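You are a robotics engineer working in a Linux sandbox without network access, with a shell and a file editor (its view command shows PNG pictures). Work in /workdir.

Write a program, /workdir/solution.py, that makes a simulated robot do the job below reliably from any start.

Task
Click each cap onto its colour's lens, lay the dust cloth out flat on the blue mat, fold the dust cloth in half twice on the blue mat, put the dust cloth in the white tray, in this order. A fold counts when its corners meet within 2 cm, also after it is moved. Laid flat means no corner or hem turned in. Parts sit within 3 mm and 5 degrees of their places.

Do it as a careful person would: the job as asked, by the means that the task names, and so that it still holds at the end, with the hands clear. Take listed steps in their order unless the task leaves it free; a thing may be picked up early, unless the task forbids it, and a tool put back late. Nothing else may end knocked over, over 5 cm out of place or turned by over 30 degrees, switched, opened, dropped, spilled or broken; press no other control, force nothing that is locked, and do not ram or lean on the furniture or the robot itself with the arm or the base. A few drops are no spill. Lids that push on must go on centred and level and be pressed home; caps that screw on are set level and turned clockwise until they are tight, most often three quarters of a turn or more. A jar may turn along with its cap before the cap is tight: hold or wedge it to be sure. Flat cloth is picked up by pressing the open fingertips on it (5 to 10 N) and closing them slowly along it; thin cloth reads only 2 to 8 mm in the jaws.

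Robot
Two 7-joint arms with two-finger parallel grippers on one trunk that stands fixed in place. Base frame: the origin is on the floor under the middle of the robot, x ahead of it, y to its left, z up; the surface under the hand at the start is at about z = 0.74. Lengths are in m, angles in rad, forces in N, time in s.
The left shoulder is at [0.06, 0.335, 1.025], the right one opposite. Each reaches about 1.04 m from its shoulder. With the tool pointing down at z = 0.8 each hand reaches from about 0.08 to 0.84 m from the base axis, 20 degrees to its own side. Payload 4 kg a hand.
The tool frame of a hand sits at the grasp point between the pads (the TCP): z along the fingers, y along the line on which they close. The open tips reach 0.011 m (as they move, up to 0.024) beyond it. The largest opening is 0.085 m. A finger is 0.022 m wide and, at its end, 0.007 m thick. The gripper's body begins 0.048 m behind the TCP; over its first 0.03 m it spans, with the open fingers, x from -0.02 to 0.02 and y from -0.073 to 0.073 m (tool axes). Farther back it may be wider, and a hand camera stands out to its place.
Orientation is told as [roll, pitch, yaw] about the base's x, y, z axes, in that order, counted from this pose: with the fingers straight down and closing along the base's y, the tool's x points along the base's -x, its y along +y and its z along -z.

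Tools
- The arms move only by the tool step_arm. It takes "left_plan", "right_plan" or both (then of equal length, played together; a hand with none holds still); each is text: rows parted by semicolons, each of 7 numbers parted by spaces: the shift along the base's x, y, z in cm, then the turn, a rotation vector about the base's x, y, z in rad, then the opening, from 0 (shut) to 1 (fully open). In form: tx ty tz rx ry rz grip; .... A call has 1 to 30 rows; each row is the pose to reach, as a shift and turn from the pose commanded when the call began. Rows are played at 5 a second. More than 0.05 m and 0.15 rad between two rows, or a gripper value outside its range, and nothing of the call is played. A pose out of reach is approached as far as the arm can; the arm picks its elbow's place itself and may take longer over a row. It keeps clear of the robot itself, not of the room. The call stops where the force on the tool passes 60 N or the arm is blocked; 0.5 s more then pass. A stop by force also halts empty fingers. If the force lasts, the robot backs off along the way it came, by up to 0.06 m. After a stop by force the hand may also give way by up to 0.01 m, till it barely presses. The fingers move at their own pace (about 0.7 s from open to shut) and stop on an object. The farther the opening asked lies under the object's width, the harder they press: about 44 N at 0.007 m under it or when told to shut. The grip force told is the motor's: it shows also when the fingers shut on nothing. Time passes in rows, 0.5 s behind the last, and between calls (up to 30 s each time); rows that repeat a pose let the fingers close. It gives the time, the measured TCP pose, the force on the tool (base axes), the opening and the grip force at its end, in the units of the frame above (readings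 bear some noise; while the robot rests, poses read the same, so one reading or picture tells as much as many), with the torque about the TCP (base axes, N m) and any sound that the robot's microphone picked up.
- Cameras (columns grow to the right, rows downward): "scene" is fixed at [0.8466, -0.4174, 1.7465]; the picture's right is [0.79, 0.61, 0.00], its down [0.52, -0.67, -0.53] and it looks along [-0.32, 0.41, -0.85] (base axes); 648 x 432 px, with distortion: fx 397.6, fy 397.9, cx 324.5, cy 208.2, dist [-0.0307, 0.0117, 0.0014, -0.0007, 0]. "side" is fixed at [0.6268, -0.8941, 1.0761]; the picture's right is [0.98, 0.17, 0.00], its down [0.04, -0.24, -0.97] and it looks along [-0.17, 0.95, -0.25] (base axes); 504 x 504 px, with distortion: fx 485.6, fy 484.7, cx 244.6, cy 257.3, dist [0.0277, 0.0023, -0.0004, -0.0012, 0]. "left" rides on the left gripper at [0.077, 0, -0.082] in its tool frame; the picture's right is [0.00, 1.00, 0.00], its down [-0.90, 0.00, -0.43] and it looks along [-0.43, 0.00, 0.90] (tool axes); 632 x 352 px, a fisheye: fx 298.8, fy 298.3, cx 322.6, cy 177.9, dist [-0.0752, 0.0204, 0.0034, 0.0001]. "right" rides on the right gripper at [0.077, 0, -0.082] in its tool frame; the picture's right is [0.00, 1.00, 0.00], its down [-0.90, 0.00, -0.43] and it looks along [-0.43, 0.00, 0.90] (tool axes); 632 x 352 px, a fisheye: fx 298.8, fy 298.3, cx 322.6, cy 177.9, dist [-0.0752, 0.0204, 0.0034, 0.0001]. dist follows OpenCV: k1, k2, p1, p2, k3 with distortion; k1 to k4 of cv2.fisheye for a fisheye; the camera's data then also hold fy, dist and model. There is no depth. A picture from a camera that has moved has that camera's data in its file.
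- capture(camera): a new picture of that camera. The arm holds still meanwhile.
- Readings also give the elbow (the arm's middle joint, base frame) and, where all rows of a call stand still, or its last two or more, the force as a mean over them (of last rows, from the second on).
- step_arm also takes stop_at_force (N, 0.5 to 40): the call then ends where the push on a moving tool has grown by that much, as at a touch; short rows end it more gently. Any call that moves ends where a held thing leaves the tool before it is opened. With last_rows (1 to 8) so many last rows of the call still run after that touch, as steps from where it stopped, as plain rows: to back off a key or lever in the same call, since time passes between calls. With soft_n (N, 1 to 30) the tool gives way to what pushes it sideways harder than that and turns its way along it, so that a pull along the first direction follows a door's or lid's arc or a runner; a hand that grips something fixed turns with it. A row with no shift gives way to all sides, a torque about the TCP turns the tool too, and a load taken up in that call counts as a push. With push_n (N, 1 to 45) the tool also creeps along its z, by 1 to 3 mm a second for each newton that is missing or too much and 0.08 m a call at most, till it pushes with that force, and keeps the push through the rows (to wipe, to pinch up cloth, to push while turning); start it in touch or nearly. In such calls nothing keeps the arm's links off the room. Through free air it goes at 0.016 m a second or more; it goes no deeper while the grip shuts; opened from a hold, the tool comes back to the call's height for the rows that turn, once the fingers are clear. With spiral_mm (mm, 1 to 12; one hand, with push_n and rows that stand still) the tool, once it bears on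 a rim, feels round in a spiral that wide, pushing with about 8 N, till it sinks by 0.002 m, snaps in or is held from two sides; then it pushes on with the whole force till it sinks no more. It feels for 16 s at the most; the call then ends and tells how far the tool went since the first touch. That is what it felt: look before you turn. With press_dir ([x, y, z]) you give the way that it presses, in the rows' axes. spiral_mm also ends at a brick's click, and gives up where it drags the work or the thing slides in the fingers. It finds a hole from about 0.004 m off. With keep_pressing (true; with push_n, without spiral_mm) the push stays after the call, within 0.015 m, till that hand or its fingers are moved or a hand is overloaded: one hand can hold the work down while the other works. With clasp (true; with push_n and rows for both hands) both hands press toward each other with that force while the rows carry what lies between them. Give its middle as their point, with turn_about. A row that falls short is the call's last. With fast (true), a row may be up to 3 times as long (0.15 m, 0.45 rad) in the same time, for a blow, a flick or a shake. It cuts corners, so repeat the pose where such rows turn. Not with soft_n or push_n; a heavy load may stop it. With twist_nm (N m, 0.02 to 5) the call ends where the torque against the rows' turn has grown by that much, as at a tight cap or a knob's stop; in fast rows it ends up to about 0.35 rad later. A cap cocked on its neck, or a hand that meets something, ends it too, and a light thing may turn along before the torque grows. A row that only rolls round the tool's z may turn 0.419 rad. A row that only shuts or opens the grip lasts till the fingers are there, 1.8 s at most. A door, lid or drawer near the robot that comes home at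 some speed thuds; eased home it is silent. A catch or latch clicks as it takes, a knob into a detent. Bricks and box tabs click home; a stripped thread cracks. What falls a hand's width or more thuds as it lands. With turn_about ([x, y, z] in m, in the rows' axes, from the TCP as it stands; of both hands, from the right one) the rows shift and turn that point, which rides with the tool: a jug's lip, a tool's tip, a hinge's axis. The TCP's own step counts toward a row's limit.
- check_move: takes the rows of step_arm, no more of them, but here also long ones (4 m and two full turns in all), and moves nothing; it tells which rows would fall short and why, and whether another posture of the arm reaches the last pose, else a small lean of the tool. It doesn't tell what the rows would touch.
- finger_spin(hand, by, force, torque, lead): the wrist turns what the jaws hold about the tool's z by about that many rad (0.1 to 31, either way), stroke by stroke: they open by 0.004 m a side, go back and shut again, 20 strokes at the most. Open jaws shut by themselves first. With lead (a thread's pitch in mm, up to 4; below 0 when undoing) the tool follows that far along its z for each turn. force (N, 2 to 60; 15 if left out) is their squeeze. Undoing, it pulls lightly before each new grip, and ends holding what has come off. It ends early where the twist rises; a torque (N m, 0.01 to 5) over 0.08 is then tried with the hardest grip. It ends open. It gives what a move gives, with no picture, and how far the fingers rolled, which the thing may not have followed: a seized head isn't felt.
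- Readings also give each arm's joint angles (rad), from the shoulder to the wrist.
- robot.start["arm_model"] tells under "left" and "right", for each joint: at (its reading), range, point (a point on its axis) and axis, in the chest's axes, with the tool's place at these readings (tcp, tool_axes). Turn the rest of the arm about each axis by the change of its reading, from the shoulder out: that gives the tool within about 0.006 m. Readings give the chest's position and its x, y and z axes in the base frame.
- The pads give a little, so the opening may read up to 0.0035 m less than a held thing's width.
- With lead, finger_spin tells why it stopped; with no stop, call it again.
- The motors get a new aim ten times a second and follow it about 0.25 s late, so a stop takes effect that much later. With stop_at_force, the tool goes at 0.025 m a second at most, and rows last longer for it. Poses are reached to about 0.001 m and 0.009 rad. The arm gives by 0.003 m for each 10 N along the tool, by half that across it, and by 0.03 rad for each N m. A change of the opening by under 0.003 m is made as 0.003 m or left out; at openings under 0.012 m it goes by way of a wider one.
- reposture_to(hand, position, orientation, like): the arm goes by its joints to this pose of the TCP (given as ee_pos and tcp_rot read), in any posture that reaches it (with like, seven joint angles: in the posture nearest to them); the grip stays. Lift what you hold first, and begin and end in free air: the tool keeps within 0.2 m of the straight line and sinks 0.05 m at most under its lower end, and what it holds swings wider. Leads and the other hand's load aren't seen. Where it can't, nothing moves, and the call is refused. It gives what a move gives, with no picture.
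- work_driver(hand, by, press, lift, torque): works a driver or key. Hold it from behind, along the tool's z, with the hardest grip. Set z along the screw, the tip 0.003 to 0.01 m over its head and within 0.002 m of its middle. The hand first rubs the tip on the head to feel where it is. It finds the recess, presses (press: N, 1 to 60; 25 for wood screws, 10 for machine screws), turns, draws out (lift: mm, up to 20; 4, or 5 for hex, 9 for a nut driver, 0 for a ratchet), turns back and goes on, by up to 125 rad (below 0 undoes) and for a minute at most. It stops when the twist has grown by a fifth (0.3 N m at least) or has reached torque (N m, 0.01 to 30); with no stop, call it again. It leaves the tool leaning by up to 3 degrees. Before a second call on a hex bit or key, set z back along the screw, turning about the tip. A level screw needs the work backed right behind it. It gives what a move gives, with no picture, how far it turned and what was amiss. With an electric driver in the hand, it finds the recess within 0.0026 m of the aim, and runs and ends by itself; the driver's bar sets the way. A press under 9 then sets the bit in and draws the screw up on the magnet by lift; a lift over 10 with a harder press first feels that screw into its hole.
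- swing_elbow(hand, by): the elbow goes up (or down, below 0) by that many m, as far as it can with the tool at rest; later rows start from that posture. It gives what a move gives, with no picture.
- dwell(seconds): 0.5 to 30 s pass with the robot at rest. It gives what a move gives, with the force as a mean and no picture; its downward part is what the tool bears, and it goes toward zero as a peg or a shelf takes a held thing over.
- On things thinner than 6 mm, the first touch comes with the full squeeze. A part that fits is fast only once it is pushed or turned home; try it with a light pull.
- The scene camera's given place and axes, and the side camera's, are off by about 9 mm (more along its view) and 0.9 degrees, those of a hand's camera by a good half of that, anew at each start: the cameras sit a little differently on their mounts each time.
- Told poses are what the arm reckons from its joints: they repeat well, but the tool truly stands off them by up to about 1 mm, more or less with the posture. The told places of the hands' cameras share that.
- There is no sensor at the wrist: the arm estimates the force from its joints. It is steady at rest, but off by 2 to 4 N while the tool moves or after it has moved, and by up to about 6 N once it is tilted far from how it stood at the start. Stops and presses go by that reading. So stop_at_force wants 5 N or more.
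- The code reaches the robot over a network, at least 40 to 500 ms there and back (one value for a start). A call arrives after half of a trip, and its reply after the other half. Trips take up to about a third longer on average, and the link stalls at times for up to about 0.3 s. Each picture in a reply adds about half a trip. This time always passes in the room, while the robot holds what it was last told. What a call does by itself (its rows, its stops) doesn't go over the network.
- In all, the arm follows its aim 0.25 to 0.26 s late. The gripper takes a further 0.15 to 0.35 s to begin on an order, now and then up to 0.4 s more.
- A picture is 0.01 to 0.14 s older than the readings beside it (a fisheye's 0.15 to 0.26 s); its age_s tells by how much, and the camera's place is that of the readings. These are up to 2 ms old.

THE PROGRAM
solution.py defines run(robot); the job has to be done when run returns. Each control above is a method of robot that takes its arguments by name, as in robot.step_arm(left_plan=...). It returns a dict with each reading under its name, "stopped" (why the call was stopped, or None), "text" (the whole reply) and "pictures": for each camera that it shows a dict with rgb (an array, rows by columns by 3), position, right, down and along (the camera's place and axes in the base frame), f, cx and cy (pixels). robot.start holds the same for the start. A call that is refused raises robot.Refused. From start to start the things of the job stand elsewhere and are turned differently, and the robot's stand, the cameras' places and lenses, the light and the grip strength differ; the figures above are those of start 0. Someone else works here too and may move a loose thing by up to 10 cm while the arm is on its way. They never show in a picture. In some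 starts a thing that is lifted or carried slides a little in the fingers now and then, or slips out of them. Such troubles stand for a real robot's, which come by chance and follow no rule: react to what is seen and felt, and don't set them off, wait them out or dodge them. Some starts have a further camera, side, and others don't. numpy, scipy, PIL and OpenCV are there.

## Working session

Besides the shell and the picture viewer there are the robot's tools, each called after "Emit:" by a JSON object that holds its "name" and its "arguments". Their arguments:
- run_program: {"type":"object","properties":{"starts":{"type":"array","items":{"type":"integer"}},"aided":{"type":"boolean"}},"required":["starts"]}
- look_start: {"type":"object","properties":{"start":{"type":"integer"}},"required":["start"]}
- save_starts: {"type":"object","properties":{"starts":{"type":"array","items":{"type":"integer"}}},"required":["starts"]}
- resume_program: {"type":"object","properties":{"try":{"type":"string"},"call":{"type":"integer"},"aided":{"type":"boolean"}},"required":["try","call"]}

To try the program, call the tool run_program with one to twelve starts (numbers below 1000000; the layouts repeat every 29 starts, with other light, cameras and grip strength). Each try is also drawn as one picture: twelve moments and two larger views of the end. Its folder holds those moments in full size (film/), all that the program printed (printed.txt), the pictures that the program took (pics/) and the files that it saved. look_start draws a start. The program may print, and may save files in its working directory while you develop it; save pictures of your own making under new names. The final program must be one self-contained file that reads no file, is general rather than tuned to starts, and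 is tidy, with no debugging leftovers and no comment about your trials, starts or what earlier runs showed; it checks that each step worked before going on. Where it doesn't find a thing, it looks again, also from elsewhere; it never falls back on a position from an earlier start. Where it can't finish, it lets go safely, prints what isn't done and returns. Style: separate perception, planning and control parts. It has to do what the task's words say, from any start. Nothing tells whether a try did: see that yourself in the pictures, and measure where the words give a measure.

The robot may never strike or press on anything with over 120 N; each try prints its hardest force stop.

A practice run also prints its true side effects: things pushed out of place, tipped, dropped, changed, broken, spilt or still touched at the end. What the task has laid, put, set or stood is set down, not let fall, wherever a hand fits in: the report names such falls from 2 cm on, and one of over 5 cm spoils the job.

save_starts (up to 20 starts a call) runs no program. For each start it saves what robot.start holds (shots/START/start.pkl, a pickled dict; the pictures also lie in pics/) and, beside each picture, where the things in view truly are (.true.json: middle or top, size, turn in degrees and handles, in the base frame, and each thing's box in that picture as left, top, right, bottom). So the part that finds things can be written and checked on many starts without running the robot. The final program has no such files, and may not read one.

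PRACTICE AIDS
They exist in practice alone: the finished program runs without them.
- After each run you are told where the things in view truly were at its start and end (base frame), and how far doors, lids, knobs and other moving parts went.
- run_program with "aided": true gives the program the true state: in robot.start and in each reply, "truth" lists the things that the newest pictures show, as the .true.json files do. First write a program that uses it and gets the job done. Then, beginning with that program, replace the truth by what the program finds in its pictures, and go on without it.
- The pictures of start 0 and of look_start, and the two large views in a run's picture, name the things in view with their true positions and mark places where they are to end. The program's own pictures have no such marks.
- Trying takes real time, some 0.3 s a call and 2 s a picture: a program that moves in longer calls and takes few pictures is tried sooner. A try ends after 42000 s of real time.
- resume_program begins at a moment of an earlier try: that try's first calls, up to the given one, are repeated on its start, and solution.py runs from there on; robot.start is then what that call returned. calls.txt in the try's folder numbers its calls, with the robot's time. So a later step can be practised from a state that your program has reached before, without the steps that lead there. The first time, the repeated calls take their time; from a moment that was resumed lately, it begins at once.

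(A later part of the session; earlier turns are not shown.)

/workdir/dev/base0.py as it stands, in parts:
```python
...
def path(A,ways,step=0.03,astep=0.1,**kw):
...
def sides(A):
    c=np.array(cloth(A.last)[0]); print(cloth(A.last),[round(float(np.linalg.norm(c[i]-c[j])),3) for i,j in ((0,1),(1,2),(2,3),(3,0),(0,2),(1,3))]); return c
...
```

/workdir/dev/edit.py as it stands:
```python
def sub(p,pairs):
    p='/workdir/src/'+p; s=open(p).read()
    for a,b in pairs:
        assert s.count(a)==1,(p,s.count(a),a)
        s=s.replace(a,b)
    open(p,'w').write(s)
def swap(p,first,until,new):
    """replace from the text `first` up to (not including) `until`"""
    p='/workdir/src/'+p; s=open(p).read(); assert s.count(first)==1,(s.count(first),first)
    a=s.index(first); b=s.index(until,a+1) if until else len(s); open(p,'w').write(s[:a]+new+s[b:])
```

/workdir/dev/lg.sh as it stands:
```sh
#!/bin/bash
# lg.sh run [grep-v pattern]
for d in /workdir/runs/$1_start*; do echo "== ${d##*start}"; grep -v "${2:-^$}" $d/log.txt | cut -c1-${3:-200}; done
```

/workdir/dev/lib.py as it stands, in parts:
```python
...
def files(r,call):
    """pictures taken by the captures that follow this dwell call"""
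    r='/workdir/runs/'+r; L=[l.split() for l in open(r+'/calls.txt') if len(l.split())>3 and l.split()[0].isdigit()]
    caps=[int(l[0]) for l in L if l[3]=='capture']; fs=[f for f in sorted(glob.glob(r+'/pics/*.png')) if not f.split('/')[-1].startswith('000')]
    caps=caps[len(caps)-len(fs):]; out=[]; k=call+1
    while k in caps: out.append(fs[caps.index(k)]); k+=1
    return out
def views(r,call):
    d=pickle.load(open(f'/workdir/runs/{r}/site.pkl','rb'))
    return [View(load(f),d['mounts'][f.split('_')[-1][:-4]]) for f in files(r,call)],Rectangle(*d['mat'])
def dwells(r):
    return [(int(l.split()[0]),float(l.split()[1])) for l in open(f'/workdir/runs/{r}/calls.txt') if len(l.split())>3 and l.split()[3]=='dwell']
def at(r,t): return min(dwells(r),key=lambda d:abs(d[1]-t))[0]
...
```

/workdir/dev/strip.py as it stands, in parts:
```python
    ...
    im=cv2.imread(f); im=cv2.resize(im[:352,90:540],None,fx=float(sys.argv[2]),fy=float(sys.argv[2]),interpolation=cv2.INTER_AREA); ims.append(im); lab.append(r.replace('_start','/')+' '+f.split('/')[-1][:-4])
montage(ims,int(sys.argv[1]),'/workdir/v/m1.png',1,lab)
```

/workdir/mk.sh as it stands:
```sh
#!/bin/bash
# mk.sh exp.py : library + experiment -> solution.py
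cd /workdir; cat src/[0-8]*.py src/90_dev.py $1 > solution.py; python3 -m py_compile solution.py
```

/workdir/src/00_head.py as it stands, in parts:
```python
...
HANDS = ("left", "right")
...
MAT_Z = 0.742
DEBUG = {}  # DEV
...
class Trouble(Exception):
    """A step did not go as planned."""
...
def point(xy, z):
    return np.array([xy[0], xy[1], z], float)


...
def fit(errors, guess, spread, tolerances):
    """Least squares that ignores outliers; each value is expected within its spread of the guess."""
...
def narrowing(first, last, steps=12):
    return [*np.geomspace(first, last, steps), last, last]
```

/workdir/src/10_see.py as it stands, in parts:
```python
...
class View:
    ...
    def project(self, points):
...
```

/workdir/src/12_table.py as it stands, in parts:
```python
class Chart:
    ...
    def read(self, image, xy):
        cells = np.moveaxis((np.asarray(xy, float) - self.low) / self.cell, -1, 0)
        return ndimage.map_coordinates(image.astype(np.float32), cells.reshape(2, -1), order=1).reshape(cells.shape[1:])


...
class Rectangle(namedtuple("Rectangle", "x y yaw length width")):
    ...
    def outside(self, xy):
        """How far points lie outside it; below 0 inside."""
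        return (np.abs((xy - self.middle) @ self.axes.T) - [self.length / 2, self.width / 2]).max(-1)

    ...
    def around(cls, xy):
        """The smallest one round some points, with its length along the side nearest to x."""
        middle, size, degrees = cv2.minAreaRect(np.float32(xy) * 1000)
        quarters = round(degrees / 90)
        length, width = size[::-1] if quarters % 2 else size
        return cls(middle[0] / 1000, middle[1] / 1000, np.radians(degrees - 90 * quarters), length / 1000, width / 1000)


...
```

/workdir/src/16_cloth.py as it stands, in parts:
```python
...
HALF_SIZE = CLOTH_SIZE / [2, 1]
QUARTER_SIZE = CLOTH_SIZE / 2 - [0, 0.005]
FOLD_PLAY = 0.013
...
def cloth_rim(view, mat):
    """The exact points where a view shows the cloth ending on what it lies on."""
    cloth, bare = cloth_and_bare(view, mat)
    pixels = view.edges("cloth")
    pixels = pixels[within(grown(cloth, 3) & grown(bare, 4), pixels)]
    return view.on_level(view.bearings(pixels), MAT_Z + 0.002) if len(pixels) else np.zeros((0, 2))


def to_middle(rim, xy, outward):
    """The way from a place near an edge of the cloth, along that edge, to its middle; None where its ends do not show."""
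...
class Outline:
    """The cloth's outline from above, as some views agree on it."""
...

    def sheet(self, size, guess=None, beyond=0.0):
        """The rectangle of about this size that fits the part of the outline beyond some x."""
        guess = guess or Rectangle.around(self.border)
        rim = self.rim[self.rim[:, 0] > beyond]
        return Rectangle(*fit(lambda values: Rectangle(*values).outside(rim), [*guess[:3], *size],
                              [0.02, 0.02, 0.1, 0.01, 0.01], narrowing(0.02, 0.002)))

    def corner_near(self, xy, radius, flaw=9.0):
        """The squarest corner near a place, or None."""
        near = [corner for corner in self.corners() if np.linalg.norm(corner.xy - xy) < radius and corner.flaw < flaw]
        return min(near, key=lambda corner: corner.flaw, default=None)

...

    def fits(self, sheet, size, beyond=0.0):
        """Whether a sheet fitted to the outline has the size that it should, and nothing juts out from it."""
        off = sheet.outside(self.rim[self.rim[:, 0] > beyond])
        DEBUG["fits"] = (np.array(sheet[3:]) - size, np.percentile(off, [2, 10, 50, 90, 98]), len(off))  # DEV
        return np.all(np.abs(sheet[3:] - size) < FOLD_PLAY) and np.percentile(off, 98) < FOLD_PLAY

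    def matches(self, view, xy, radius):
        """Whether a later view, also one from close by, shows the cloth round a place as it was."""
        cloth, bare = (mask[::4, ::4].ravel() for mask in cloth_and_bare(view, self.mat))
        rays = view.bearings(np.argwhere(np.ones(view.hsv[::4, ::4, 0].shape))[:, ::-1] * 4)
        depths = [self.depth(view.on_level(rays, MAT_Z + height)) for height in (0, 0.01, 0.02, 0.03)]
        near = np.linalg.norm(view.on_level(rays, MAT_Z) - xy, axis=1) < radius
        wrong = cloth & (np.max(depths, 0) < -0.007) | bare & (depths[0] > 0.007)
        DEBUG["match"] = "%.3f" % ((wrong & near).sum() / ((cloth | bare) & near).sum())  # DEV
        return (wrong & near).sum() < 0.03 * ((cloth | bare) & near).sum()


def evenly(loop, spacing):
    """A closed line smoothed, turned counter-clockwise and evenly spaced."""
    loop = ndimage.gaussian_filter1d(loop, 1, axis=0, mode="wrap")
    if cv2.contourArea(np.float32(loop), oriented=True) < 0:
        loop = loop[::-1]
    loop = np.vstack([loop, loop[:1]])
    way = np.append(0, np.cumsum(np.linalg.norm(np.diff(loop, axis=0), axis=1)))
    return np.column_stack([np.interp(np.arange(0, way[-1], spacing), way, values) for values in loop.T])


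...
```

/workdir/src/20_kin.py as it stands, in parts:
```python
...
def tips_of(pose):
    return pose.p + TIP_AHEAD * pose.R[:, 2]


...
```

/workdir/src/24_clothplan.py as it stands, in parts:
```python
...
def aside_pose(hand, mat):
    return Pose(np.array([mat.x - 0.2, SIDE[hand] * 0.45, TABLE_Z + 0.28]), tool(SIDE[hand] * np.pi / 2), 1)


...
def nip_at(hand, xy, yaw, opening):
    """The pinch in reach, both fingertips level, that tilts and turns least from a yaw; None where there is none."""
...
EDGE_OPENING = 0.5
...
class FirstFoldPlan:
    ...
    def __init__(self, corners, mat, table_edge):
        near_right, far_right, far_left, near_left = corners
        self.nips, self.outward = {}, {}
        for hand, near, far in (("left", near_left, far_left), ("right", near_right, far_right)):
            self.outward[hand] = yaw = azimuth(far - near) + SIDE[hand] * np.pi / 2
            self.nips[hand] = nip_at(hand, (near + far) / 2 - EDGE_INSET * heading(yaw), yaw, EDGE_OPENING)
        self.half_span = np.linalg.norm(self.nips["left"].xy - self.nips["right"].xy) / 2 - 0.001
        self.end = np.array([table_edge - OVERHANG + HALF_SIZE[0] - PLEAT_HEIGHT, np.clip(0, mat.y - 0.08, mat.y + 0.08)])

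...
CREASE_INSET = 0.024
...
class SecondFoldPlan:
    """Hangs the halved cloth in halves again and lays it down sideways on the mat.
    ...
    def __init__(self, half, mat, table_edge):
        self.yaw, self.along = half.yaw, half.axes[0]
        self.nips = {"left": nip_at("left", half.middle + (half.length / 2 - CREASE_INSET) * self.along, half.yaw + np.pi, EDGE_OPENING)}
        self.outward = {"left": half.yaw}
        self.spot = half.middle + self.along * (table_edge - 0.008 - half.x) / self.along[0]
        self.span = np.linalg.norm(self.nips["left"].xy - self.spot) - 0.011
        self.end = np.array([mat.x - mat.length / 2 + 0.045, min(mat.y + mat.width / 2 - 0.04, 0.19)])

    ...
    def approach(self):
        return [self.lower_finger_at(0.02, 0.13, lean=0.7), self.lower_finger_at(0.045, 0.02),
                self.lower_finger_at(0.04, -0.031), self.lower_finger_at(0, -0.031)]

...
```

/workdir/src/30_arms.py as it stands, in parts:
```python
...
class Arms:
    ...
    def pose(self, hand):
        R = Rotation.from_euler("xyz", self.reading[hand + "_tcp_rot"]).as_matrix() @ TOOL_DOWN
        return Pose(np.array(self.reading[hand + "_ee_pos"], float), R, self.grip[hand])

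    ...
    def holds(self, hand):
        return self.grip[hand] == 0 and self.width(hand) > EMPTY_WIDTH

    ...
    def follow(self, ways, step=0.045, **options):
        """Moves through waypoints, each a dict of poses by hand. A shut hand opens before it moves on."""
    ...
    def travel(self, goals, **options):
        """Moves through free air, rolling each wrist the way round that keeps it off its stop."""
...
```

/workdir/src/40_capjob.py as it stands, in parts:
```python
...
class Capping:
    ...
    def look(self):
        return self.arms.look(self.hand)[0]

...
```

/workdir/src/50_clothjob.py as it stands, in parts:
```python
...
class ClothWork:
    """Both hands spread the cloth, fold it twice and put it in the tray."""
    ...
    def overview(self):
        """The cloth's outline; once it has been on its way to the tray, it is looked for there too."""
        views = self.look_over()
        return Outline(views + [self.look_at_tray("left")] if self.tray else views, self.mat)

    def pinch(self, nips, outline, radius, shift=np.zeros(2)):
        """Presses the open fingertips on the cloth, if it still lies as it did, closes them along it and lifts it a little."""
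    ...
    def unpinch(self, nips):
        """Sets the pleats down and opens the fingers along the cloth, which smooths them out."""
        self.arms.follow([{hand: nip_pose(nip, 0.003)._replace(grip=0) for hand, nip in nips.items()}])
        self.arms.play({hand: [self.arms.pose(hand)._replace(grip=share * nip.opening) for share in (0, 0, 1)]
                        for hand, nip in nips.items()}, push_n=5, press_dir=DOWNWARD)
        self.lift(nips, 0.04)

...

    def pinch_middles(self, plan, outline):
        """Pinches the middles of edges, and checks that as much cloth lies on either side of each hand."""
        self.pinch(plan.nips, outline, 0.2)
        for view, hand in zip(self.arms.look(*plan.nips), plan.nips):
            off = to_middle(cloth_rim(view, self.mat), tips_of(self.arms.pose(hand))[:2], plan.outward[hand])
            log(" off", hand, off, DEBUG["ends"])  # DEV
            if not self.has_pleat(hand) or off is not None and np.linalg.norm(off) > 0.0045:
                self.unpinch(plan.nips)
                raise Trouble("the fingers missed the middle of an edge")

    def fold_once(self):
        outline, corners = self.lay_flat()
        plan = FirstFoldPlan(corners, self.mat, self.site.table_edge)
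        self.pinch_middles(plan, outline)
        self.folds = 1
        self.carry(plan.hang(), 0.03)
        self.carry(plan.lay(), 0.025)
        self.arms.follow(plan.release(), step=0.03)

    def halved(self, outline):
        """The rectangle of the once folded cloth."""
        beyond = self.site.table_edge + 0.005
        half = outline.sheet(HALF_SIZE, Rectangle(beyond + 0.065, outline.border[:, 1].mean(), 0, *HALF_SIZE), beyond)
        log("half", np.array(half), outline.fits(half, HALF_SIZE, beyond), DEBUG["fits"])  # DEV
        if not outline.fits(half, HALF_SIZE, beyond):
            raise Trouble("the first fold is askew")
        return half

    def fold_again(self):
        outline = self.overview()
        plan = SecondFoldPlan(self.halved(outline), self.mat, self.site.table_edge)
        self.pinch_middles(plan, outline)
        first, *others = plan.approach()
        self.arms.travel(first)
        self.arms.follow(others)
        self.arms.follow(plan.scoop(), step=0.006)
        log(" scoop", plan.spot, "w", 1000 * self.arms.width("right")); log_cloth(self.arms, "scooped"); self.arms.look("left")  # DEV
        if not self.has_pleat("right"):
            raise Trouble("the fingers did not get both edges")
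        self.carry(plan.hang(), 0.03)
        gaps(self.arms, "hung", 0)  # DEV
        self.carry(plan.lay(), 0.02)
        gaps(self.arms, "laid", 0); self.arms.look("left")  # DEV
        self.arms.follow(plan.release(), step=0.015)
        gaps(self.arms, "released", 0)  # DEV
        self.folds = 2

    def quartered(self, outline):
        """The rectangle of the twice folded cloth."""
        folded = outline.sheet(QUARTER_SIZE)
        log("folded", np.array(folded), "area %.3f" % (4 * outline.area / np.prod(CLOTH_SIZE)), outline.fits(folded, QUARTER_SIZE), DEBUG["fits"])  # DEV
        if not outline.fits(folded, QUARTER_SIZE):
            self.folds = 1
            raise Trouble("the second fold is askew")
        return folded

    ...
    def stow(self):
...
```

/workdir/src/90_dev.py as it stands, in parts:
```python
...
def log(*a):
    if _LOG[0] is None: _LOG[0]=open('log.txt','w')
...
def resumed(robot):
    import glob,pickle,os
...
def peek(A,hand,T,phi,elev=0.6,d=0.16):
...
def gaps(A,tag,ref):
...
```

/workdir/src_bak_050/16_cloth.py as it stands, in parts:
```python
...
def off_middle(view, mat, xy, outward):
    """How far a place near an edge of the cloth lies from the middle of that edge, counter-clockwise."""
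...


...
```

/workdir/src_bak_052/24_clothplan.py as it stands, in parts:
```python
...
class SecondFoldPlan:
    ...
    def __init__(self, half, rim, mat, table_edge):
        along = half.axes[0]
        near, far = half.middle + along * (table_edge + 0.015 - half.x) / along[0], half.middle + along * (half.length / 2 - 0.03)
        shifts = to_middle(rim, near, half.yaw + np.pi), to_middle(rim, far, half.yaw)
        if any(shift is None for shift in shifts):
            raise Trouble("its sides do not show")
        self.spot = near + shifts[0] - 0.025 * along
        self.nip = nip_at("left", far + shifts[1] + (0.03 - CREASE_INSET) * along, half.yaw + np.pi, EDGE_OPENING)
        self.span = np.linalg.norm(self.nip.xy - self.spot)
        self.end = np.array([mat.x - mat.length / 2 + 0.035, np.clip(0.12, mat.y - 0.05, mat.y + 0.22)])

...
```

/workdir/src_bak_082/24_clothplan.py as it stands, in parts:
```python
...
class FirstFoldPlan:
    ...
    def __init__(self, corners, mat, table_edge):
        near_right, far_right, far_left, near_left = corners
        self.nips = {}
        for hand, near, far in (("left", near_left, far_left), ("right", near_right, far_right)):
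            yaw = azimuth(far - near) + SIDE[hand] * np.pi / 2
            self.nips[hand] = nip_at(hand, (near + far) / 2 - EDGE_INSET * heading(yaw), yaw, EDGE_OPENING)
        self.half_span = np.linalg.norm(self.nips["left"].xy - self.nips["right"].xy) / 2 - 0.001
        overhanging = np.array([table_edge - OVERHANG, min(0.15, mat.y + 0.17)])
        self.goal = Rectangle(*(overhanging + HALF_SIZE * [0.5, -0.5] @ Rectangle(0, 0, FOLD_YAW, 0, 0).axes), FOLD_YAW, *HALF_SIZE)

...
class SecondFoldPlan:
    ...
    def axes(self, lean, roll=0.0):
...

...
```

Emit:
{"name": "run_program", "arguments": {"starts": [0,6,8,11,17,21], "aided": true}}

```text
start 0: the program ran to its end; ended at 145 s after 78 calls; force stops 0; side effects: none; picture: runs/083_start0/film.png
truly, at the start (base frame, m): purple lens cap middle [0.678, -0.304, 0.746], turned -99.0 degrees; red lens cap middle [0.549, -0.31, 0.746], turned -93.0 degrees; yellow lens cap middle [0.474, -0.306, 0.746], turned -72.0 degrees; green lens cap middle [0.754, -0.298, 0.746], turned -80.0 degrees; blue lens cap middle [0.472, -0.378, 0.746], turned 99.0 degrees; dust cloth middle [0.632, 0.123, 0.751], its own corners [[0.472, -0.053, 0.743], [0.631, -0.012, 0.743], [0.796, 0.29, 0.761], [0.654, 0.249, 0.743]], 39% lying open; blue mat top [0.675, 0.09, 0.742], turned -90.0 degrees; white tray top [0.618, 0.49, 0.744], turned -83.0 degrees; chamber cover middle [0.58, -0.47, 0.757], turned -90.0 degrees; scrap tray middle [0.72, -0.47, 0.751], turned -90.0 degrees
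truly, at the end (base frame, m): purple lens cap middle [0.678, -0.304, 0.746], turned -99.0 degrees; red lens cap middle [0.549, -0.31, 0.746], turned -93.0 degrees; yellow lens cap middle [0.474, -0.306, 0.746], turned -72.0 degrees; green lens cap middle [0.754, -0.298, 0.746], turned -80.0 degrees; blue lens cap middle [0.472, -0.378, 0.746], turned 99.0 degrees; dust cloth middle [0.5, 0.012, 0.742], its own corners [[0.407, -0.14, 0.733], [0.408, 0.156, 0.727], [0.408, 0.159, 0.728], [0.409, -0.139, 0.735]], 52% lying open; blue mat top [0.675, 0.09, 0.742], turned -90.0 degrees; white tray top [0.618, 0.49, 0.744], turned -83.0 degrees; chamber cover middle [0.58, -0.47, 0.757], turned -90.0 degrees; white tray middle [0.618, 0.49, 0.755], turned -83.0 degrees; scrap tray middle [0.72, -0.47, 0.751], turned -90.0 degrees
cloth: the hands would meet

start 6: the program ran to its end; ended at 145 s after 78 calls; force stops 0; side effects: none; picture: runs/083_start6/film.png
truly, at the start (base frame, m): purple lens cap middle [0.639, -0.476, 0.746], turned -38.0 degrees; red lens cap middle [0.642, -0.535, 0.746], turned 106.0 degrees; yellow lens cap middle [0.476, -0.527, 0.746], turned -172.0 degrees; green lens cap middle [0.753, -0.498, 0.746], turned -91.0 degrees; blue lens cap middle [0.537, -0.498, 0.746], turned -89.0 degrees; dust cloth middle [0.678, -0.07, 0.751], its own corners [[0.54, -0.264, 0.743], [0.694, -0.205, 0.743], [0.821, 0.115, 0.762], [0.683, 0.057, 0.743]], 39% lying open; blue mat top [0.675, -0.11, 0.742], turned -90.0 degrees; white tray top [0.72, 0.288, 0.744], turned -89.0 degrees; chamber cover middle [0.58, -0.67, 0.757], turned -90.0 degrees; scrap tray middle [0.72, -0.67, 0.751], turned -90.0 degrees
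truly, at the end (base frame, m): purple lens cap middle [0.639, -0.476, 0.746], turned -38.0 degrees; red lens cap middle [0.642, -0.535, 0.746], turned 106.0 degrees; yellow lens cap middle [0.476, -0.527, 0.746], turned -172.0 degrees; green lens cap middle [0.753, -0.498, 0.746], turned -91.0 degrees; blue lens cap middle [0.537, -0.498, 0.746], turned -89.0 degrees; dust cloth middle [0.5, -0.03, 0.742], its own corners [[0.407, -0.18, 0.732], [0.409, 0.116, 0.727], [0.408, 0.117, 0.729], [0.41, -0.18, 0.735]], 52% lying open; blue mat top [0.675, -0.11, 0.742], turned -90.0 degrees; white tray top [0.72, 0.288, 0.744], turned -89.0 degrees; chamber cover middle [0.58, -0.67, 0.757], turned -90.0 degrees; white tray middle [0.72, 0.288, 0.755], turned -89.0 degrees; scrap tray middle [0.72, -0.67, 0.751], turned -90.0 degrees
cloth: the first fold is askew

start 8: the program ran to its end; ended at 137 s after 78 calls; force stops 0; side effects: none; picture: runs/083_start8/film.png
truly, at the start (base frame, m): purple lens cap middle [0.692, -0.31, 0.746], turned 9.0 degrees; red lens cap middle [0.477, -0.403, 0.746], turned -41.0 degrees; yellow lens cap middle [0.51, -0.294, 0.746], turned -5.0 degrees; green lens cap middle [0.762, -0.327, 0.746], turned 72.0 degrees; blue lens cap middle [0.573, -0.312, 0.746], turned -97.0 degrees; dust cloth middle [0.673, 0.112, 0.751], its own corners [[0.528, -0.075, 0.743], [0.683, -0.023, 0.743], [0.826, 0.291, 0.76], [0.685, 0.24, 0.743]], 39% lying open; blue mat top [0.675, 0.09, 0.742], turned -90.0 degrees; white tray top [0.592, 0.49, 0.744], turned -88.0 degrees; chamber cover middle [0.58, -0.47, 0.757], turned -90.0 degrees; ceramic reflector middle [0.6, -0.97, 0.755], turned -90.0 degrees
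truly, at the end (base frame, m): purple lens cap middle [0.692, -0.31, 0.746], turned 9.0 degrees; red lens cap middle [0.477, -0.403, 0.746], turned -41.0 degrees; yellow lens cap middle [0.51, -0.294, 0.746], turned -5.0 degrees; green lens cap middle [0.762, -0.327, 0.746], turned 72.0 degrees; blue lens cap middle [0.573, -0.312, 0.746], turned -97.0 degrees; dust cloth middle [0.497, 0.008, 0.742], its own corners [[0.406, -0.145, 0.73], [0.408, 0.15, 0.721], [0.407, 0.155, 0.722], [0.408, -0.142, 0.733]], 51% lying open; blue mat top [0.675, 0.09, 0.742], turned -90.0 degrees; white tray top [0.592, 0.49, 0.744], turned -88.0 degrees; chamber cover middle [0.58, -0.47, 0.757], turned -90.0 degrees; white tray middle [0.592, 0.49, 0.755], turned -88.0 degrees; scrap tray middle [0.72, -0.47, 0.751], turned -90.0 degrees
cloth: the hands would meet

start 11: the program ran to its end; ended at 144 s after 89 calls; force stops 0; side effects: none; picture: runs/083_start11/film.png
truly, at the start (base frame, m): purple lens cap middle [0.668, -0.382, 0.746], turned -58.0 degrees; red lens cap middle [0.583, -0.361, 0.746], turned -135.0 degrees; yellow lens cap middle [0.457, -0.303, 0.746], turned 86.0 degrees; green lens cap middle [0.515, -0.344, 0.746], turned 5.0 degrees; blue lens cap middle [0.478, -0.424, 0.746], turned -132.0 degrees; dust cloth middle [0.643, 0.032, 0.751], its own corners [[0.534, -0.18, 0.743], [0.676, -0.097, 0.743], [0.76, 0.236, 0.761], [0.631, 0.159, 0.743]], 38% lying open; blue mat top [0.675, 0.04, 0.742], turned -90.0 degrees; white tray top [0.603, 0.418, 0.744], turned -91.0 degrees; chamber cover middle [0.58, -0.52, 0.757], turned -90.0 degrees; scrap tray middle [0.72, -0.52, 0.751], turned -90.0 degrees; white tray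 middle [0.603, 0.418, 0.755], turned -91.0 degrees
truly, at the end (base frame, m): purple lens cap middle [0.668, -0.382, 0.746], turned -58.0 degrees; red lens cap middle [0.583, -0.361, 0.746], turned -135.0 degrees; yellow lens cap middle [0.457, -0.303, 0.746], turned 86.0 degrees; green lens cap middle [0.515, -0.344, 0.746], turned 5.0 degrees; blue lens cap middle [0.478, -0.424, 0.746], turned -132.0 degrees; dust cloth middle [0.506, 0.004, 0.743], its own corners [[0.419, -0.154, 0.742], [0.409, 0.144, 0.729], [0.409, 0.145, 0.732], [0.426, -0.152, 0.743]], 51% lying open; blue mat top [0.675, 0.04, 0.742], turned -90.0 degrees; white tray top [0.603, 0.418, 0.744], turned -91.0 degrees; chamber cover middle [0.58, -0.52, 0.757], turned -90.0 degrees; white tray middle [0.603, 0.418, 0.755], turned -91.0 degrees; scrap tray middle [0.72, -0.52, 0.751], turned -90.0 degrees
cloth: the fingers missed the middle of an edge

start 17: the program ran to its end; ended at 153 s after 102 calls; force stops 0; side effects: none; picture: runs/083_start17/film.png
truly, at the start (base frame, m): purple lens cap middle [0.741, -0.307, 0.746], turned -53.0 degrees; red lens cap middle [0.626, -0.312, 0.746], turned -160.0 degrees; yellow lens cap middle [0.471, -0.359, 0.746], turned -129.0 degrees; green lens cap middle [0.684, -0.345, 0.746], turned -88.0 degrees; blue lens cap middle [0.558, -0.326, 0.746], turned -156.0 degrees; dust cloth middle [0.643, 0.06, 0.751], its own corners [[0.528, -0.148, 0.743], [0.673, -0.072, 0.743], [0.766, 0.26, 0.762], [0.635, 0.188, 0.743]], 38% lying open; blue mat top [0.675, 0.09, 0.742], turned -90.0 degrees; white tray top [0.649, 0.485, 0.744], turned -91.0 degrees
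truly, at the end (base frame, m): purple lens cap middle [0.741, -0.307, 0.746], turned -53.0 degrees; red lens cap middle [0.626, -0.312, 0.746], turned -160.0 degrees; yellow lens cap middle [0.471, -0.359, 0.746], turned -129.0 degrees; green lens cap middle [0.684, -0.345, 0.746], turned -88.0 degrees; blue lens cap middle [0.558, -0.326, 0.746], turned -156.0 degrees; dust cloth middle [0.498, 0.006, 0.742], its own corners [[0.408, -0.149, 0.727], [0.407, 0.149, 0.724], [0.407, 0.155, 0.726], [0.409, -0.143, 0.731]], 51% lying open; blue mat top [0.675, 0.09, 0.742], turned -90.0 degrees; white tray top [0.649, 0.485, 0.744], turned -91.0 degrees; chamber cover middle [0.58, -0.47, 0.757], turned -90.0 degrees; white tray middle [0.649, 0.485, 0.755], turned -91.0 degrees; scrap tray middle [0.72, -0.47, 0.751], turned -90.0 degrees
cloth: the hands would meet

start 21: the program ran to its end; ended at 163 s after 89 calls; force stops 0; side effects: none; picture: runs/083_start21/film.png
truly, at the start (base frame, m): purple lens cap middle [0.69, -0.371, 0.746], turned 178.0 degrees; red lens cap middle [0.614, -0.418, 0.746], turned 17.0 degrees; yellow lens cap middle [0.455, -0.388, 0.746], turned -31.0 degrees; green lens cap middle [0.677, -0.439, 0.746], turned -78.0 degrees; blue lens cap middle [0.513, -0.452, 0.746], turned -177.0 degrees; dust cloth middle [0.7, -0.01, 0.751], its own corners [[0.552, -0.195, 0.743], [0.706, -0.146, 0.743], [0.856, 0.166, 0.761], [0.714, 0.117, 0.743]], 39% lying open; blue mat top [0.675, -0.01, 0.742], turned -90.0 degrees; white tray top [0.629, 0.379, 0.744], turned -88.0 degrees; chamber cover middle [0.58, -0.57, 0.757], turned -90.0 degrees; scrap tray middle [0.72, -0.57, 0.751], turned -90.0 degrees
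truly, at the end (base frame, m): purple lens cap middle [0.69, -0.371, 0.746], turned 178.0 degrees; red lens cap middle [0.614, -0.418, 0.746], turned 17.0 degrees; yellow lens cap middle [0.455, -0.388, 0.746], turned -31.0 degrees; green lens cap middle [0.677, -0.439, 0.746], turned -78.0 degrees; blue lens cap middle [0.513, -0.452, 0.746], turned -177.0 degrees; dust cloth middle [0.506, -0.003, 0.744], its own corners [[0.418, -0.159, 0.742], [0.411, 0.139, 0.735], [0.411, 0.142, 0.737], [0.422, -0.152, 0.743]], 49% lying open; blue mat top [0.675, -0.01, 0.742], turned -90.0 degrees; white tray top [0.629, 0.379, 0.744], turned -88.0 degrees; chamber cover middle [0.58, -0.57, 0.757], turned -90.0 degrees; white tray middle [0.629, 0.379, 0.755], turned -88.0 degrees; scrap tray middle [0.72, -0.57, 0.751], turned -90.0 degrees
cloth: the fingers missed the middle of an edge
```

```bash
cd /workdir && dev/lg.sh 083 "straighten\|^tray\|^ corner\|^spread\|^ slide\|^ laid\|^ pinch 0.00. \[[^ ]* [^ ]*\] .*w2\." 175
```

```text
== 0
 CLOTH overview t27 [472 -53 743] [631 -12.0 743] [796 290 761] [654 249 743]  open 0.39 top 0.775
flat? False (- - - -) area 0.370
 CLOTH overview t83 [886 -98 745] [902 195 743] [508 201 743] [509 -98 743]  open 1.00 top 0.759
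flat? False (0.04 0.51 0.34 0.17 [384 292] -0.0031) area 0.995
 CLOTH overview t100 [851 -97 743] [854 195 743] [457 200 743] [458 -99 743]  open 1.00 top 0.751
flat? True (0.04 0.21 0.20 0.12 [395 294] -0.0098) area 1.013
 pinch 0.000 [1.6 0.1 9.3 7.9] (1.55 0.00 -1.57 0.00) ((l c1 w2.3 [-22 -177 19.1]) (r c0 w2.3 [-18.4 173 20]))
 off left [-2.9 0.1] (0.1798 -0.1739)
 off right [-1.1 -0.0] (0.1735 -0.1757)
 CLOTH overview t133 [407 -140 733] [408 156 727] 21:3 30:3 open 0.52 top 0.759
half [495 10.5 18.7 198 299] True ([-1.0 1.1] [-1.7 -0.9 0.2 7.1 9.1] 553)
TROUBLE the hands would meet
 CLOTH then t133 [407 -140 733] [408 156 727] 21:3 30:3 open 0.52 top 0.759
DONE False
== 11
 CLOTH overview t23 [534 -180 743] [676 -97 743] [760 236 761] [631 159 743]  open 0.38 top 0.775
flat? False (- - - -) area 0.365
 CLOTH overview t74 [892 -147 743] [892 142 743] [510 155 743] [510 -143 743]  open 1.00 top 0.760
flat? False (0.00 0.19 0.17 0.18 [383 290] -0.0107) area 0.981
 CLOTH overview t87 [852 -144 743] [853 151 743] [457 152 743] [460 -147 743]  open 1.00 top 0.752
flat? True (0.17 0.25 0.37 0.34 [393 290] -0.0121) area 0.999
 pinch 0.002 [0.6 -0.9 8.6 8.8] (1.57 0.00 -1.57 0.00) ((l c1 w2.3 [-18.1 -178 19.1]) (r c0 w2.7 [-20 174 18.5]))
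 off left [-3.3 0.0] (0.1785 -0.1719)
 off right [-0.8 -0.0] (0.1731 -0.1747)
 CLOTH overview t114 [405 -151 731] [408 146 724] 21:2 30:5 open 0.51 top 0.759
half [494 1.2 30 198 298] True ([-1.0 0.2] [-1.3 -0.8 0.2 7.4 12.5] 493)
 pinch 0.000 [0.3 8.3] (3.17 0.00) ((l c2 w1.9 [-140 -143 22]))
 off left [0.2 -7.1] (0.1250 -0.1392)
TROUBLE the fingers missed the middle of an edge
 CLOTH then t131 [419 -154 742] [409 144 729] 21:3 30:7 open 0.51 top 0.760
  STEP t=133.7  (GAP 0.014) l [0.5684, 0.0043, 0.9007] F[0.9, 0.0, -1.1] w0.0422
DONE False
== 17
 CLOTH overview t22 [528 -148 743] [673 -72 743] [766 260 762] [635 188 743]  open 0.38 top 0.774
flat? False (- - - -) area 0.366
 pinch 0.000 [0.9 8.5] (3.19 0.00) ((r c0 w0.0 [-13.3 35 20]))
 pinch 0.000 [1.2 8.1] (3.16 0.00) ((r c0 w0.0 [-11.7 29 19.3]))
 pinch 0.013 [0.1 8.7] (3.26 0.00) ((r c0 w2.0 [-12.7 0.8 1.4]))
 CLOTH overview t101 [895 -103 744] [903 191 743] [510 202 743] [508 -97 743]  open 1.00 top 0.753
flat? False (0.01 0.36 0.15 0.00 [388 288] -0.0046) area 0.987
 CLOTH overview t115 [850 -105 743] [858 191 743] [460 204 743] [456 -96 743]  open 1.00 top 0.750
flat? True (0.18 0.16 0.28 0.06 [394 290] -0.0099) area 1.005
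 pinch 0.004 [-0.2 1.2 8.9 8.7] (1.55 0.00 -1.59 0.00) ((l c1 w2.4 [-15.3 -179 18.1]) (r c3 w2.7 [-25 -175 19.9]))
 off left [-3.6 0.1] (0.1823 -0.1751)
 off right [-1.5 0.0] (0.1734 -0.1764)
 CLOTH overview t143 [408 -149 727] [407 149 724] 21:6 30:7 open 0.51 top 0.760
half [493 8.8 19.2 198 299] True ([-1.2 0.8] [-1.8 -1.3 0.3 7.6 10.6] 567)
TROUBLE the hands would meet
 CLOTH then t143 [408 -149 727] [407 149 724] 21:6 30:7 open 0.51 top 0.760
DONE False
== 21
 CLOTH overview t27 [552 -195 743] [706 -146 743] [856 166 761] [714 117 743]  open 0.39 top 0.775
flat? False (- - - -) area 0.369
 CLOTH overview t84 [896 -146 743] [887 141 743] [508 146 743] [512 -151 743]  open 0.98 top 0.758
flat? False (0.14 - 0.20 0.16) area 0.976
 CLOTH overview t100 [846 -152 743] [853 143 743] [458 153 743] [456 -146 743]  open 1.00 top 0.753
flat? True (0.27 0.45 0.49 0.15 [392 292] -0.0095) area 1.003
 pinch 0.000 [-2.2 -0.3 9.5 10.6] (1.55 0.00 -1.59 0.00) ((l c1 w2.8 [-13.2 -177 16.3]) (r c0 w2.8 [-23 174 17.0]))
 off left [-3.6 0.1] (0.1802 -0.1731)
 off right [1.5 -0.0] (0.1764 -0.1735)
 CLOTH overview t131 [407 -156 732] [408 140 726] 21:4 30:5 open 0.51 top 0.760
half [495 -1.2 33 198 300] True ([-1.0 2.3] [-1.2 -0.6 0.1 6.2 12.1] 511)
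 off left [0.2 -5.1] (0.1284 -0.1387)
TROUBLE the fingers missed the middle of an edge
 CLOTH then t151 [418 -159 742] [411 139 735] 21:4 30:8 open 0.49 top 0.764
DONE False
== 6
 CLOTH overview t27 [540 -264 743] [694 -205 743] [821 115 762] [683 57 743]  open 0.39 top 0.775
flat? False (- - - -) area 0.371
 CLOTH overview t84 [898 -213 743] [891 76 743] [512 87 743] [509 -211 743]  open 1.00 top 0.758
flat? False (0.30 0.19 0.28 0.18 [383 290] -0.0054) area 0.986
 CLOTH overview t101 [849 -213 743] [855 80 743] [459 88 743] [456 -210 743]  open 1.00 top 0.752
flat? True (0.06 0.37 0.52 0.17 [393 292] -0.0081) area 1.004
 pinch 0.000 [1.3 0.0 9.3 8.3] (1.56 0.00 -1.58 0.00) ((l c1 w2.2 [-15.3 -178 17.7]) (r c0 w3.0 [-18.6 174 18.9]))
 off left [-4.2 0.1] (0.1787 -0.1702)
 off right [-0.1 0.0] (0.1743 -0.1744)
 CLOTH overview t133 [407 -180 732] [409 116 727] 21:2 30:4 open 0.52 top 0.760
half [494 -31 37 198 298] False ([-1.1 0.1] [-1.5 -0.9 0.1 3.1 13.5] 566)
TROUBLE the first fold is askew
 CLOTH then t133 [407 -180 732] [409 116 727] 21:2 30:4 open 0.52 top 0.760
DONE False
== 8
 CLOTH overview t25 [528 -75 743] [683 -23 743] [826 291 760] [685 240 743]  open 0.39 top 0.776
flat? False (- - - -) area 0.369
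 CLOTH overview t81 [890 -102 744] [898 187 743] [510 199 743] [511 -99 743]  open 1.00 top 0.758
flat? False (0.15 0.20 0.10 0.15 [385 290] -0.0062) area 0.987
 CLOTH overview t97 [852 -101 743] [852 193 743] [457 199 743] [457 -100 743]  open 1.00 top 0.751
flat? True (0.16 0.06 0.39 0.11 [394 291] -0.0099) area 1.006
 pinch 0.005 [0.5 0.7 8.7 9.0] (1.56 0.00 -1.57 0.00) ((l c1 w3.2 [-14.4 -176 18.0]) (r c3 w2.9 [-19.8 -174 21]))
 off left [-2.8 0.0] (0.1814 -0.1759)
 off right [-0.4 0.0] (0.1719 -0.1727)
 CLOTH overview t126 [406 -145 730] [408 150 721] 21:5 30:5 open 0.51 top 0.759
half [492 7.3 33 198 299] True ([-1.0 0.9] [-1.3 -0.8 0.3 9.1 12.4] 608)
TROUBLE the hands would meet
 CLOTH then t126 [406 -145 730] [408 150 721] 21:5 30:5 open 0.51 top 0.759
DONE False
```

```bash
cd /workdir && cat > /tmp/m.py <<'EOF'
exec(open('/workdir/dev/lib.py').read())
ims=[]
for r,t in (('083_start11',114),('083_start21',131)):
    c=at(r,t); d=[x[0] for x in dwells(r)]; i=d.index(c)
    v,mat=views(r,c); o=Outline(v,mat); im=v[0].rgb[:,:,::-1].copy()
    h=o.sheet(HALF_SIZE,Rectangle(0.5,o.border[:,1].mean(),0,*HALF_SIZE),0.437)
    for p in o.rim[(o.rim[:,0]>0.437)&(h.outside(o.rim)>0.005)]: cv2.circle(im,tuple(np.int32(v[0].project(point(p,MAT_Z)))),1,(0,255,0),-1)
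    cv2.polylines(im,[np.int32(v[0].project(np.column_stack([h.corners,[MAT_Z]*4])))],True,(255,255,255))
    ims+= [im, cv2.imread(files(r,d[i+2])[0])]
cv2.imwrite('/workdir/v/m1.png',np.vstack([np.hstack(ims[:2]),np.hstack(ims[2:])]))
EOF
python3 /tmp/m.py
```

```text
(no output)
```

View /workdir/v/m1.png

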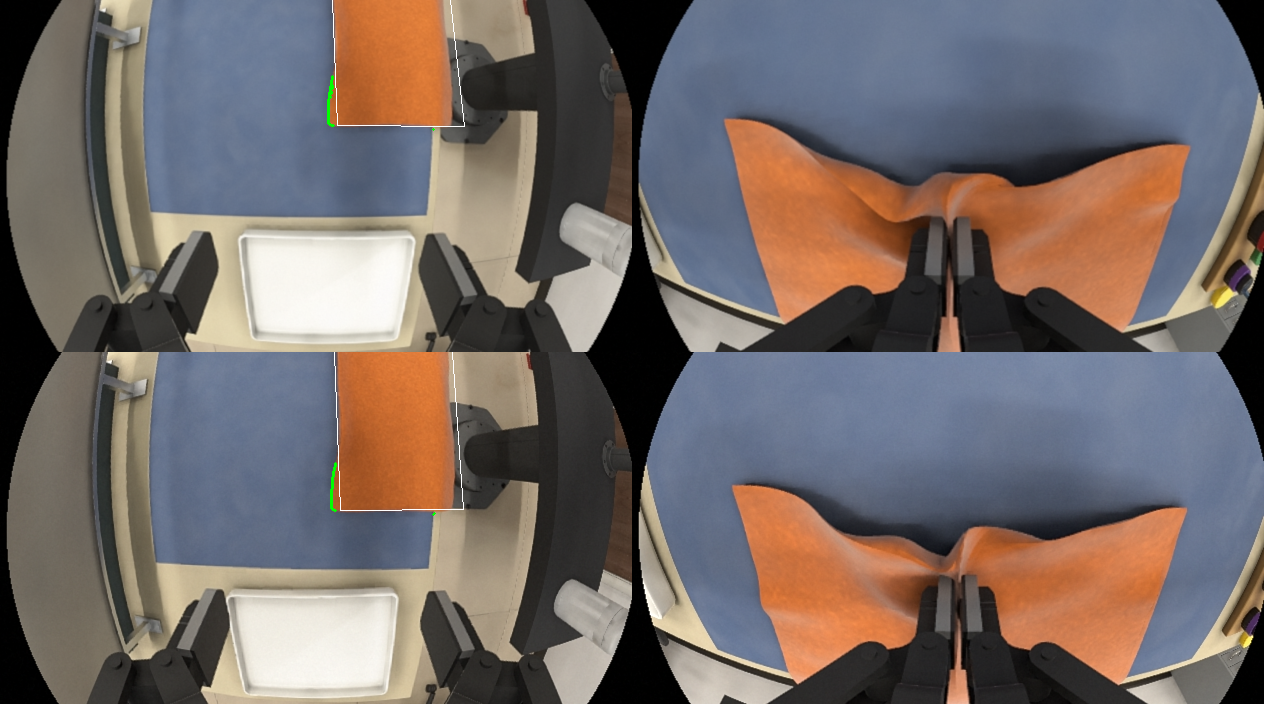

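```bash
cd /workdir && cat > /tmp/e3.py <<'EOF'
import sys; sys.path.insert(0,'/workdir/dev')
from edit import *
P='24_clothplan.py'; J='50_clothjob.py'; C='16_cloth.py'
swap(C,'    def sheet(self','    def corner_near','''    def sheet(self, size):
        """The rectangle of about this size that fits the outline."""
        return fitted(self.rim, Rectangle(*Rectangle.around(self.border)[:3], *size))

    def half(self, table_edge):
        """The rectangle of the halved cloth that overhangs the table, by its sides and its crease's middle; None if askew."""
        rim = self.rim[self.rim[:, 0] > table_edge + 0.015]
        rough = Rectangle.around(rim)
        along, across = rough.axes @ (rim - rough.middle).T
        rim = rim[(along < rough.length / 2 - 0.03) | (np.abs(across) < 0.025)]
        half = fitted(rim, Rectangle(*(rough.middle + (rough.length - HALF_SIZE[0]) / 2 * rough.axes[0]), rough.yaw, *HALF_SIZE))
        DEBUG["fits"] = np.array(half), np.percentile(half.outside(rim), [2, 10, 50, 90, 98])  # DEV
        overhang = table_edge - (half.x - half.length / 2)
        return half if 0.02 < overhang < 0.055 and abs(half.yaw) < 0.15 and agrees(rim, half, HALF_SIZE) else None

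''')
swap(C,'    def fits(self','    def matches','')
sub(C,[('def evenly(loop','''def fitted(rim, guess):
    """The rectangle near a guess that fits some points of its sides."""
    return Rectangle(*fit(lambda values: Rectangle(*values).outside(rim), guess, [0.02, 0.02, 0.1, 0.01, 0.01], narrowing(0.02, 0.002)))


def agrees(rim, sheet, size):
    """Whether a fitted sheet has the size that it should, and nothing juts out from it."""
    return np.all(np.abs(sheet[3:] - size) < FOLD_PLAY) and np.percentile(sheet.outside(rim), 98) < FOLD_PLAY


def evenly(loop''')])
swap(J,'    def pinch_middles','    def fold_once','''    def off_middle(self, nips):
        """How far from the middles of their edges the hands hold the cloth, as far as the edges' ends show."""
        offs = [to_middle(cloth_rim(view, self.mat), tips_of(self.arms.pose(hand))[:2], nips[hand].yaw)
                for hand, view in zip(nips, self.arms.look(*nips))]
        log(" off", offs)  # DEV
        return max((np.linalg.norm(off) for off in offs if off is not None), default=0)

''')
swap(J,'    def halved','        self.arms.follow(others)','''    def fold_again(self):
        outline = self.overview()
        half = outline.half(self.site.table_edge)
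        log("half", DEBUG["fits"])  # DEV
        if half is None:
            raise Trouble("the first fold is askew")
        plan = SecondFoldPlan(half, self.mat, self.site.table_edge)
        first, *others = plan.approach()
        self.arms.travel(first)
        self.pinch({"left": plan.nip}, outline, 0.2)
        if not self.arms.holds("left"):
            self.unpinch({"left": plan.nip})
            raise Trouble("the fingers missed the crease")
''')
sub(J,[('''        self.pinch_middles(plan, outline)
        self.folds = 1''','''        self.pinch(plan.nips, outline, 0.2)
        if self.off_middle(plan.nips) > 0.006 or not all(map(self.has_pleat, HANDS)):
            self.unpinch(plan.nips)
            raise Trouble("the fingers missed the middle of an edge")
        self.folds = 1'''),
('outline.fits(folded, QUARTER_SIZE), DEBUG["fits"])','np.percentile(folded.outside(outline.rim), [2, 10, 50, 90, 98]))'),
('if not outline.fits(folded, QUARTER_SIZE):','if not agrees(outline.rim, folded, QUARTER_SIZE):')])
sub(P,[('''        self.nips, self.outward = {}, {}
''','''        self.nips = {}
'''),("self.outward[hand] = yaw = ","yaw = "),
('''        self.nips = {"left": nip_at("left", half.middle + (half.length / 2 - CREASE_INSET) * self.along, half.yaw + np.pi, EDGE_OPENING)}
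        self.outward = {"left": half.yaw}
''','''        self.nip = nip_at("left", half.middle + (half.length / 2 - CREASE_INSET) * self.along, half.yaw + np.pi, EDGE_OPENING)
'''),('self.nips["left"].xy - self.spot','self.nip.xy - self.spot')])
EOF
python3 /tmp/e3.py; cat > /tmp/m.py <<'EOF'
exec(open('/workdir/dev/lib.py').read())
for s,t in ((0,133),(11,114),(17,143),(21,131),(6,133),(8,126)):
    r=f'083_start{s}'; c=at(r,t); v,mat=views(r,c); o=Outline(v,mat); print(s,c,o.half(0.432) is not None,*[np.round(1000*x,1) for x in DEBUG['fits']])
EOF
python3 /tmp/m.py
cat > exp/r10.py <<'EOF'
def run(robot):
    A,S=resumed(robot); W=ClothWork(A,S); W.folds=1
    try:
        W.fold_again(); o=W.overview(); q=o.sheet(QUARTER_SIZE); A.travel({'right':aside_pose('right',S.mat)}); k=q.corners
        peek(A,'left',point((k[0]+k[3])/2,0.752),q.yaw-0.1,0.5,0.17)
        W.stow(); gaps(A,'end',0)
    except Exception as t:
        import traceback; log('CRASH',traceback.format_exc()[-400:])
EOF
./mk.sh exp/r10.py
```

```text
0 72 True [494.3  10.4  21.1 198.  299. ] [-1.  -0.7 -0.   1.6  4.2]
11 72 True [493.4   0.8  40.6 197.9 298.2] [-0.9 -0.7  0.1  1.3  3.2]
17 96 True [492.5   8.2  31.6 197.9 298.9] [-1.4 -1.1  0.   2.2  3.3]
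21 72 True [494.9  -1.7  43.1 198.  300.4] [-0.9 -0.7  0.   1.6  2.5]
6 72 True [493.7 -30.7  44.2 197.8 297.8] [-1.3 -1.  -0.1  1.6  2. ]
8 72 True [491.6   6.9  44.2 197.9 298.9] [-0.7 -0.6 -0.   1.3  3.4]
```

Emit:
{"name": "resume_program", "arguments": {"try": "083_start6", "call": 72, "aided": true}}

```text
start 6: the program ran to its end; ended at 205 s after 35 calls; force stops 0; side effects: none; picture: runs/084_start6/film.png
truly, at the start (base frame, m): purple lens cap middle [0.639, -0.476, 0.746], turned -38.0 degrees; red lens cap middle [0.642, -0.535, 0.746], turned 106.0 degrees; yellow lens cap middle [0.476, -0.527, 0.746], turned -172.0 degrees; green lens cap middle [0.753, -0.498, 0.746], turned -91.0 degrees; blue lens cap middle [0.537, -0.498, 0.746], turned -89.0 degrees; dust cloth middle [0.678, -0.07, 0.751], its own corners [[0.54, -0.264, 0.743], [0.694, -0.205, 0.743], [0.821, 0.115, 0.762], [0.683, 0.057, 0.743]], 39% lying open; blue mat top [0.675, -0.11, 0.742], turned -90.0 degrees; white tray top [0.72, 0.288, 0.744], turned -89.0 degrees; chamber cover middle [0.58, -0.67, 0.757], turned -90.0 degrees; scrap tray middle [0.72, -0.67, 0.751], turned -90.0 degrees
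truly, at the end (base frame, m): purple lens cap middle [0.639, -0.476, 0.746], turned -38.0 degrees; red lens cap middle [0.642, -0.535, 0.746], turned 106.0 degrees; yellow lens cap middle [0.476, -0.527, 0.746], turned -172.0 degrees; green lens cap middle [0.753, -0.498, 0.746], turned -91.0 degrees; blue lens cap middle [0.537, -0.498, 0.746], turned -89.0 degrees; dust cloth middle [0.557, 0.047, 0.753], its own corners [[0.448, -0.007, 0.743], [0.476, -0.017, 0.743], [0.471, 0.002, 0.743], [0.446, 0.015, 0.744]], 26% lying open; blue mat top [0.675, -0.11, 0.742], turned -90.0 degrees; white tray top [0.72, 0.288, 0.744], turned -89.0 degrees; white tray middle [0.72, 0.288, 0.755], turned -89.0 degrees
```

Emit:
{"name": "resume_program", "arguments": {"try": "083_start8", "call": 72, "aided": true}}

```text
start 8: the program ran to its end; ended at 190 s after 35 calls; force stops 0; side effects: none; picture: runs/085_start8/film.png
truly, at the start (base frame, m): purple lens cap middle [0.692, -0.31, 0.746], turned 9.0 degrees; red lens cap middle [0.477, -0.403, 0.746], turned -41.0 degrees; yellow lens cap middle [0.51, -0.294, 0.746], turned -5.0 degrees; green lens cap middle [0.762, -0.327, 0.746], turned 72.0 degrees; blue lens cap middle [0.573, -0.312, 0.746], turned -97.0 degrees; dust cloth middle [0.673, 0.112, 0.751], its own corners [[0.528, -0.075, 0.743], [0.683, -0.023, 0.743], [0.826, 0.291, 0.76], [0.685, 0.24, 0.743]], 39% lying open; blue mat top [0.675, 0.09, 0.742], turned -90.0 degrees; white tray top [0.592, 0.49, 0.744], turned -88.0 degrees; chamber cover middle [0.58, -0.47, 0.757], turned -90.0 degrees; ceramic reflector middle [0.6, -0.97, 0.755], turned -90.0 degrees
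truly, at the end (base frame, m): purple lens cap middle [0.692, -0.31, 0.746], turned 9.0 degrees; red lens cap middle [0.477, -0.403, 0.746], turned -41.0 degrees; yellow lens cap middle [0.51, -0.294, 0.746], turned -5.0 degrees; green lens cap middle [0.762, -0.327, 0.746], turned 72.0 degrees; blue lens cap middle [0.573, -0.312, 0.746], turned -97.0 degrees; dust cloth middle [0.547, 0.124, 0.75], its own corners [[0.44, 0.055, 0.745], [0.438, 0.084, 0.743], [0.438, 0.095, 0.743], [0.446, 0.069, 0.75]], 28% lying open; blue mat top [0.675, 0.09, 0.742], turned -90.0 degrees; white tray top [0.592, 0.49, 0.744], turned -88.0 degrees; white tray middle [0.592, 0.49, 0.755], turned -88.0 degrees
```

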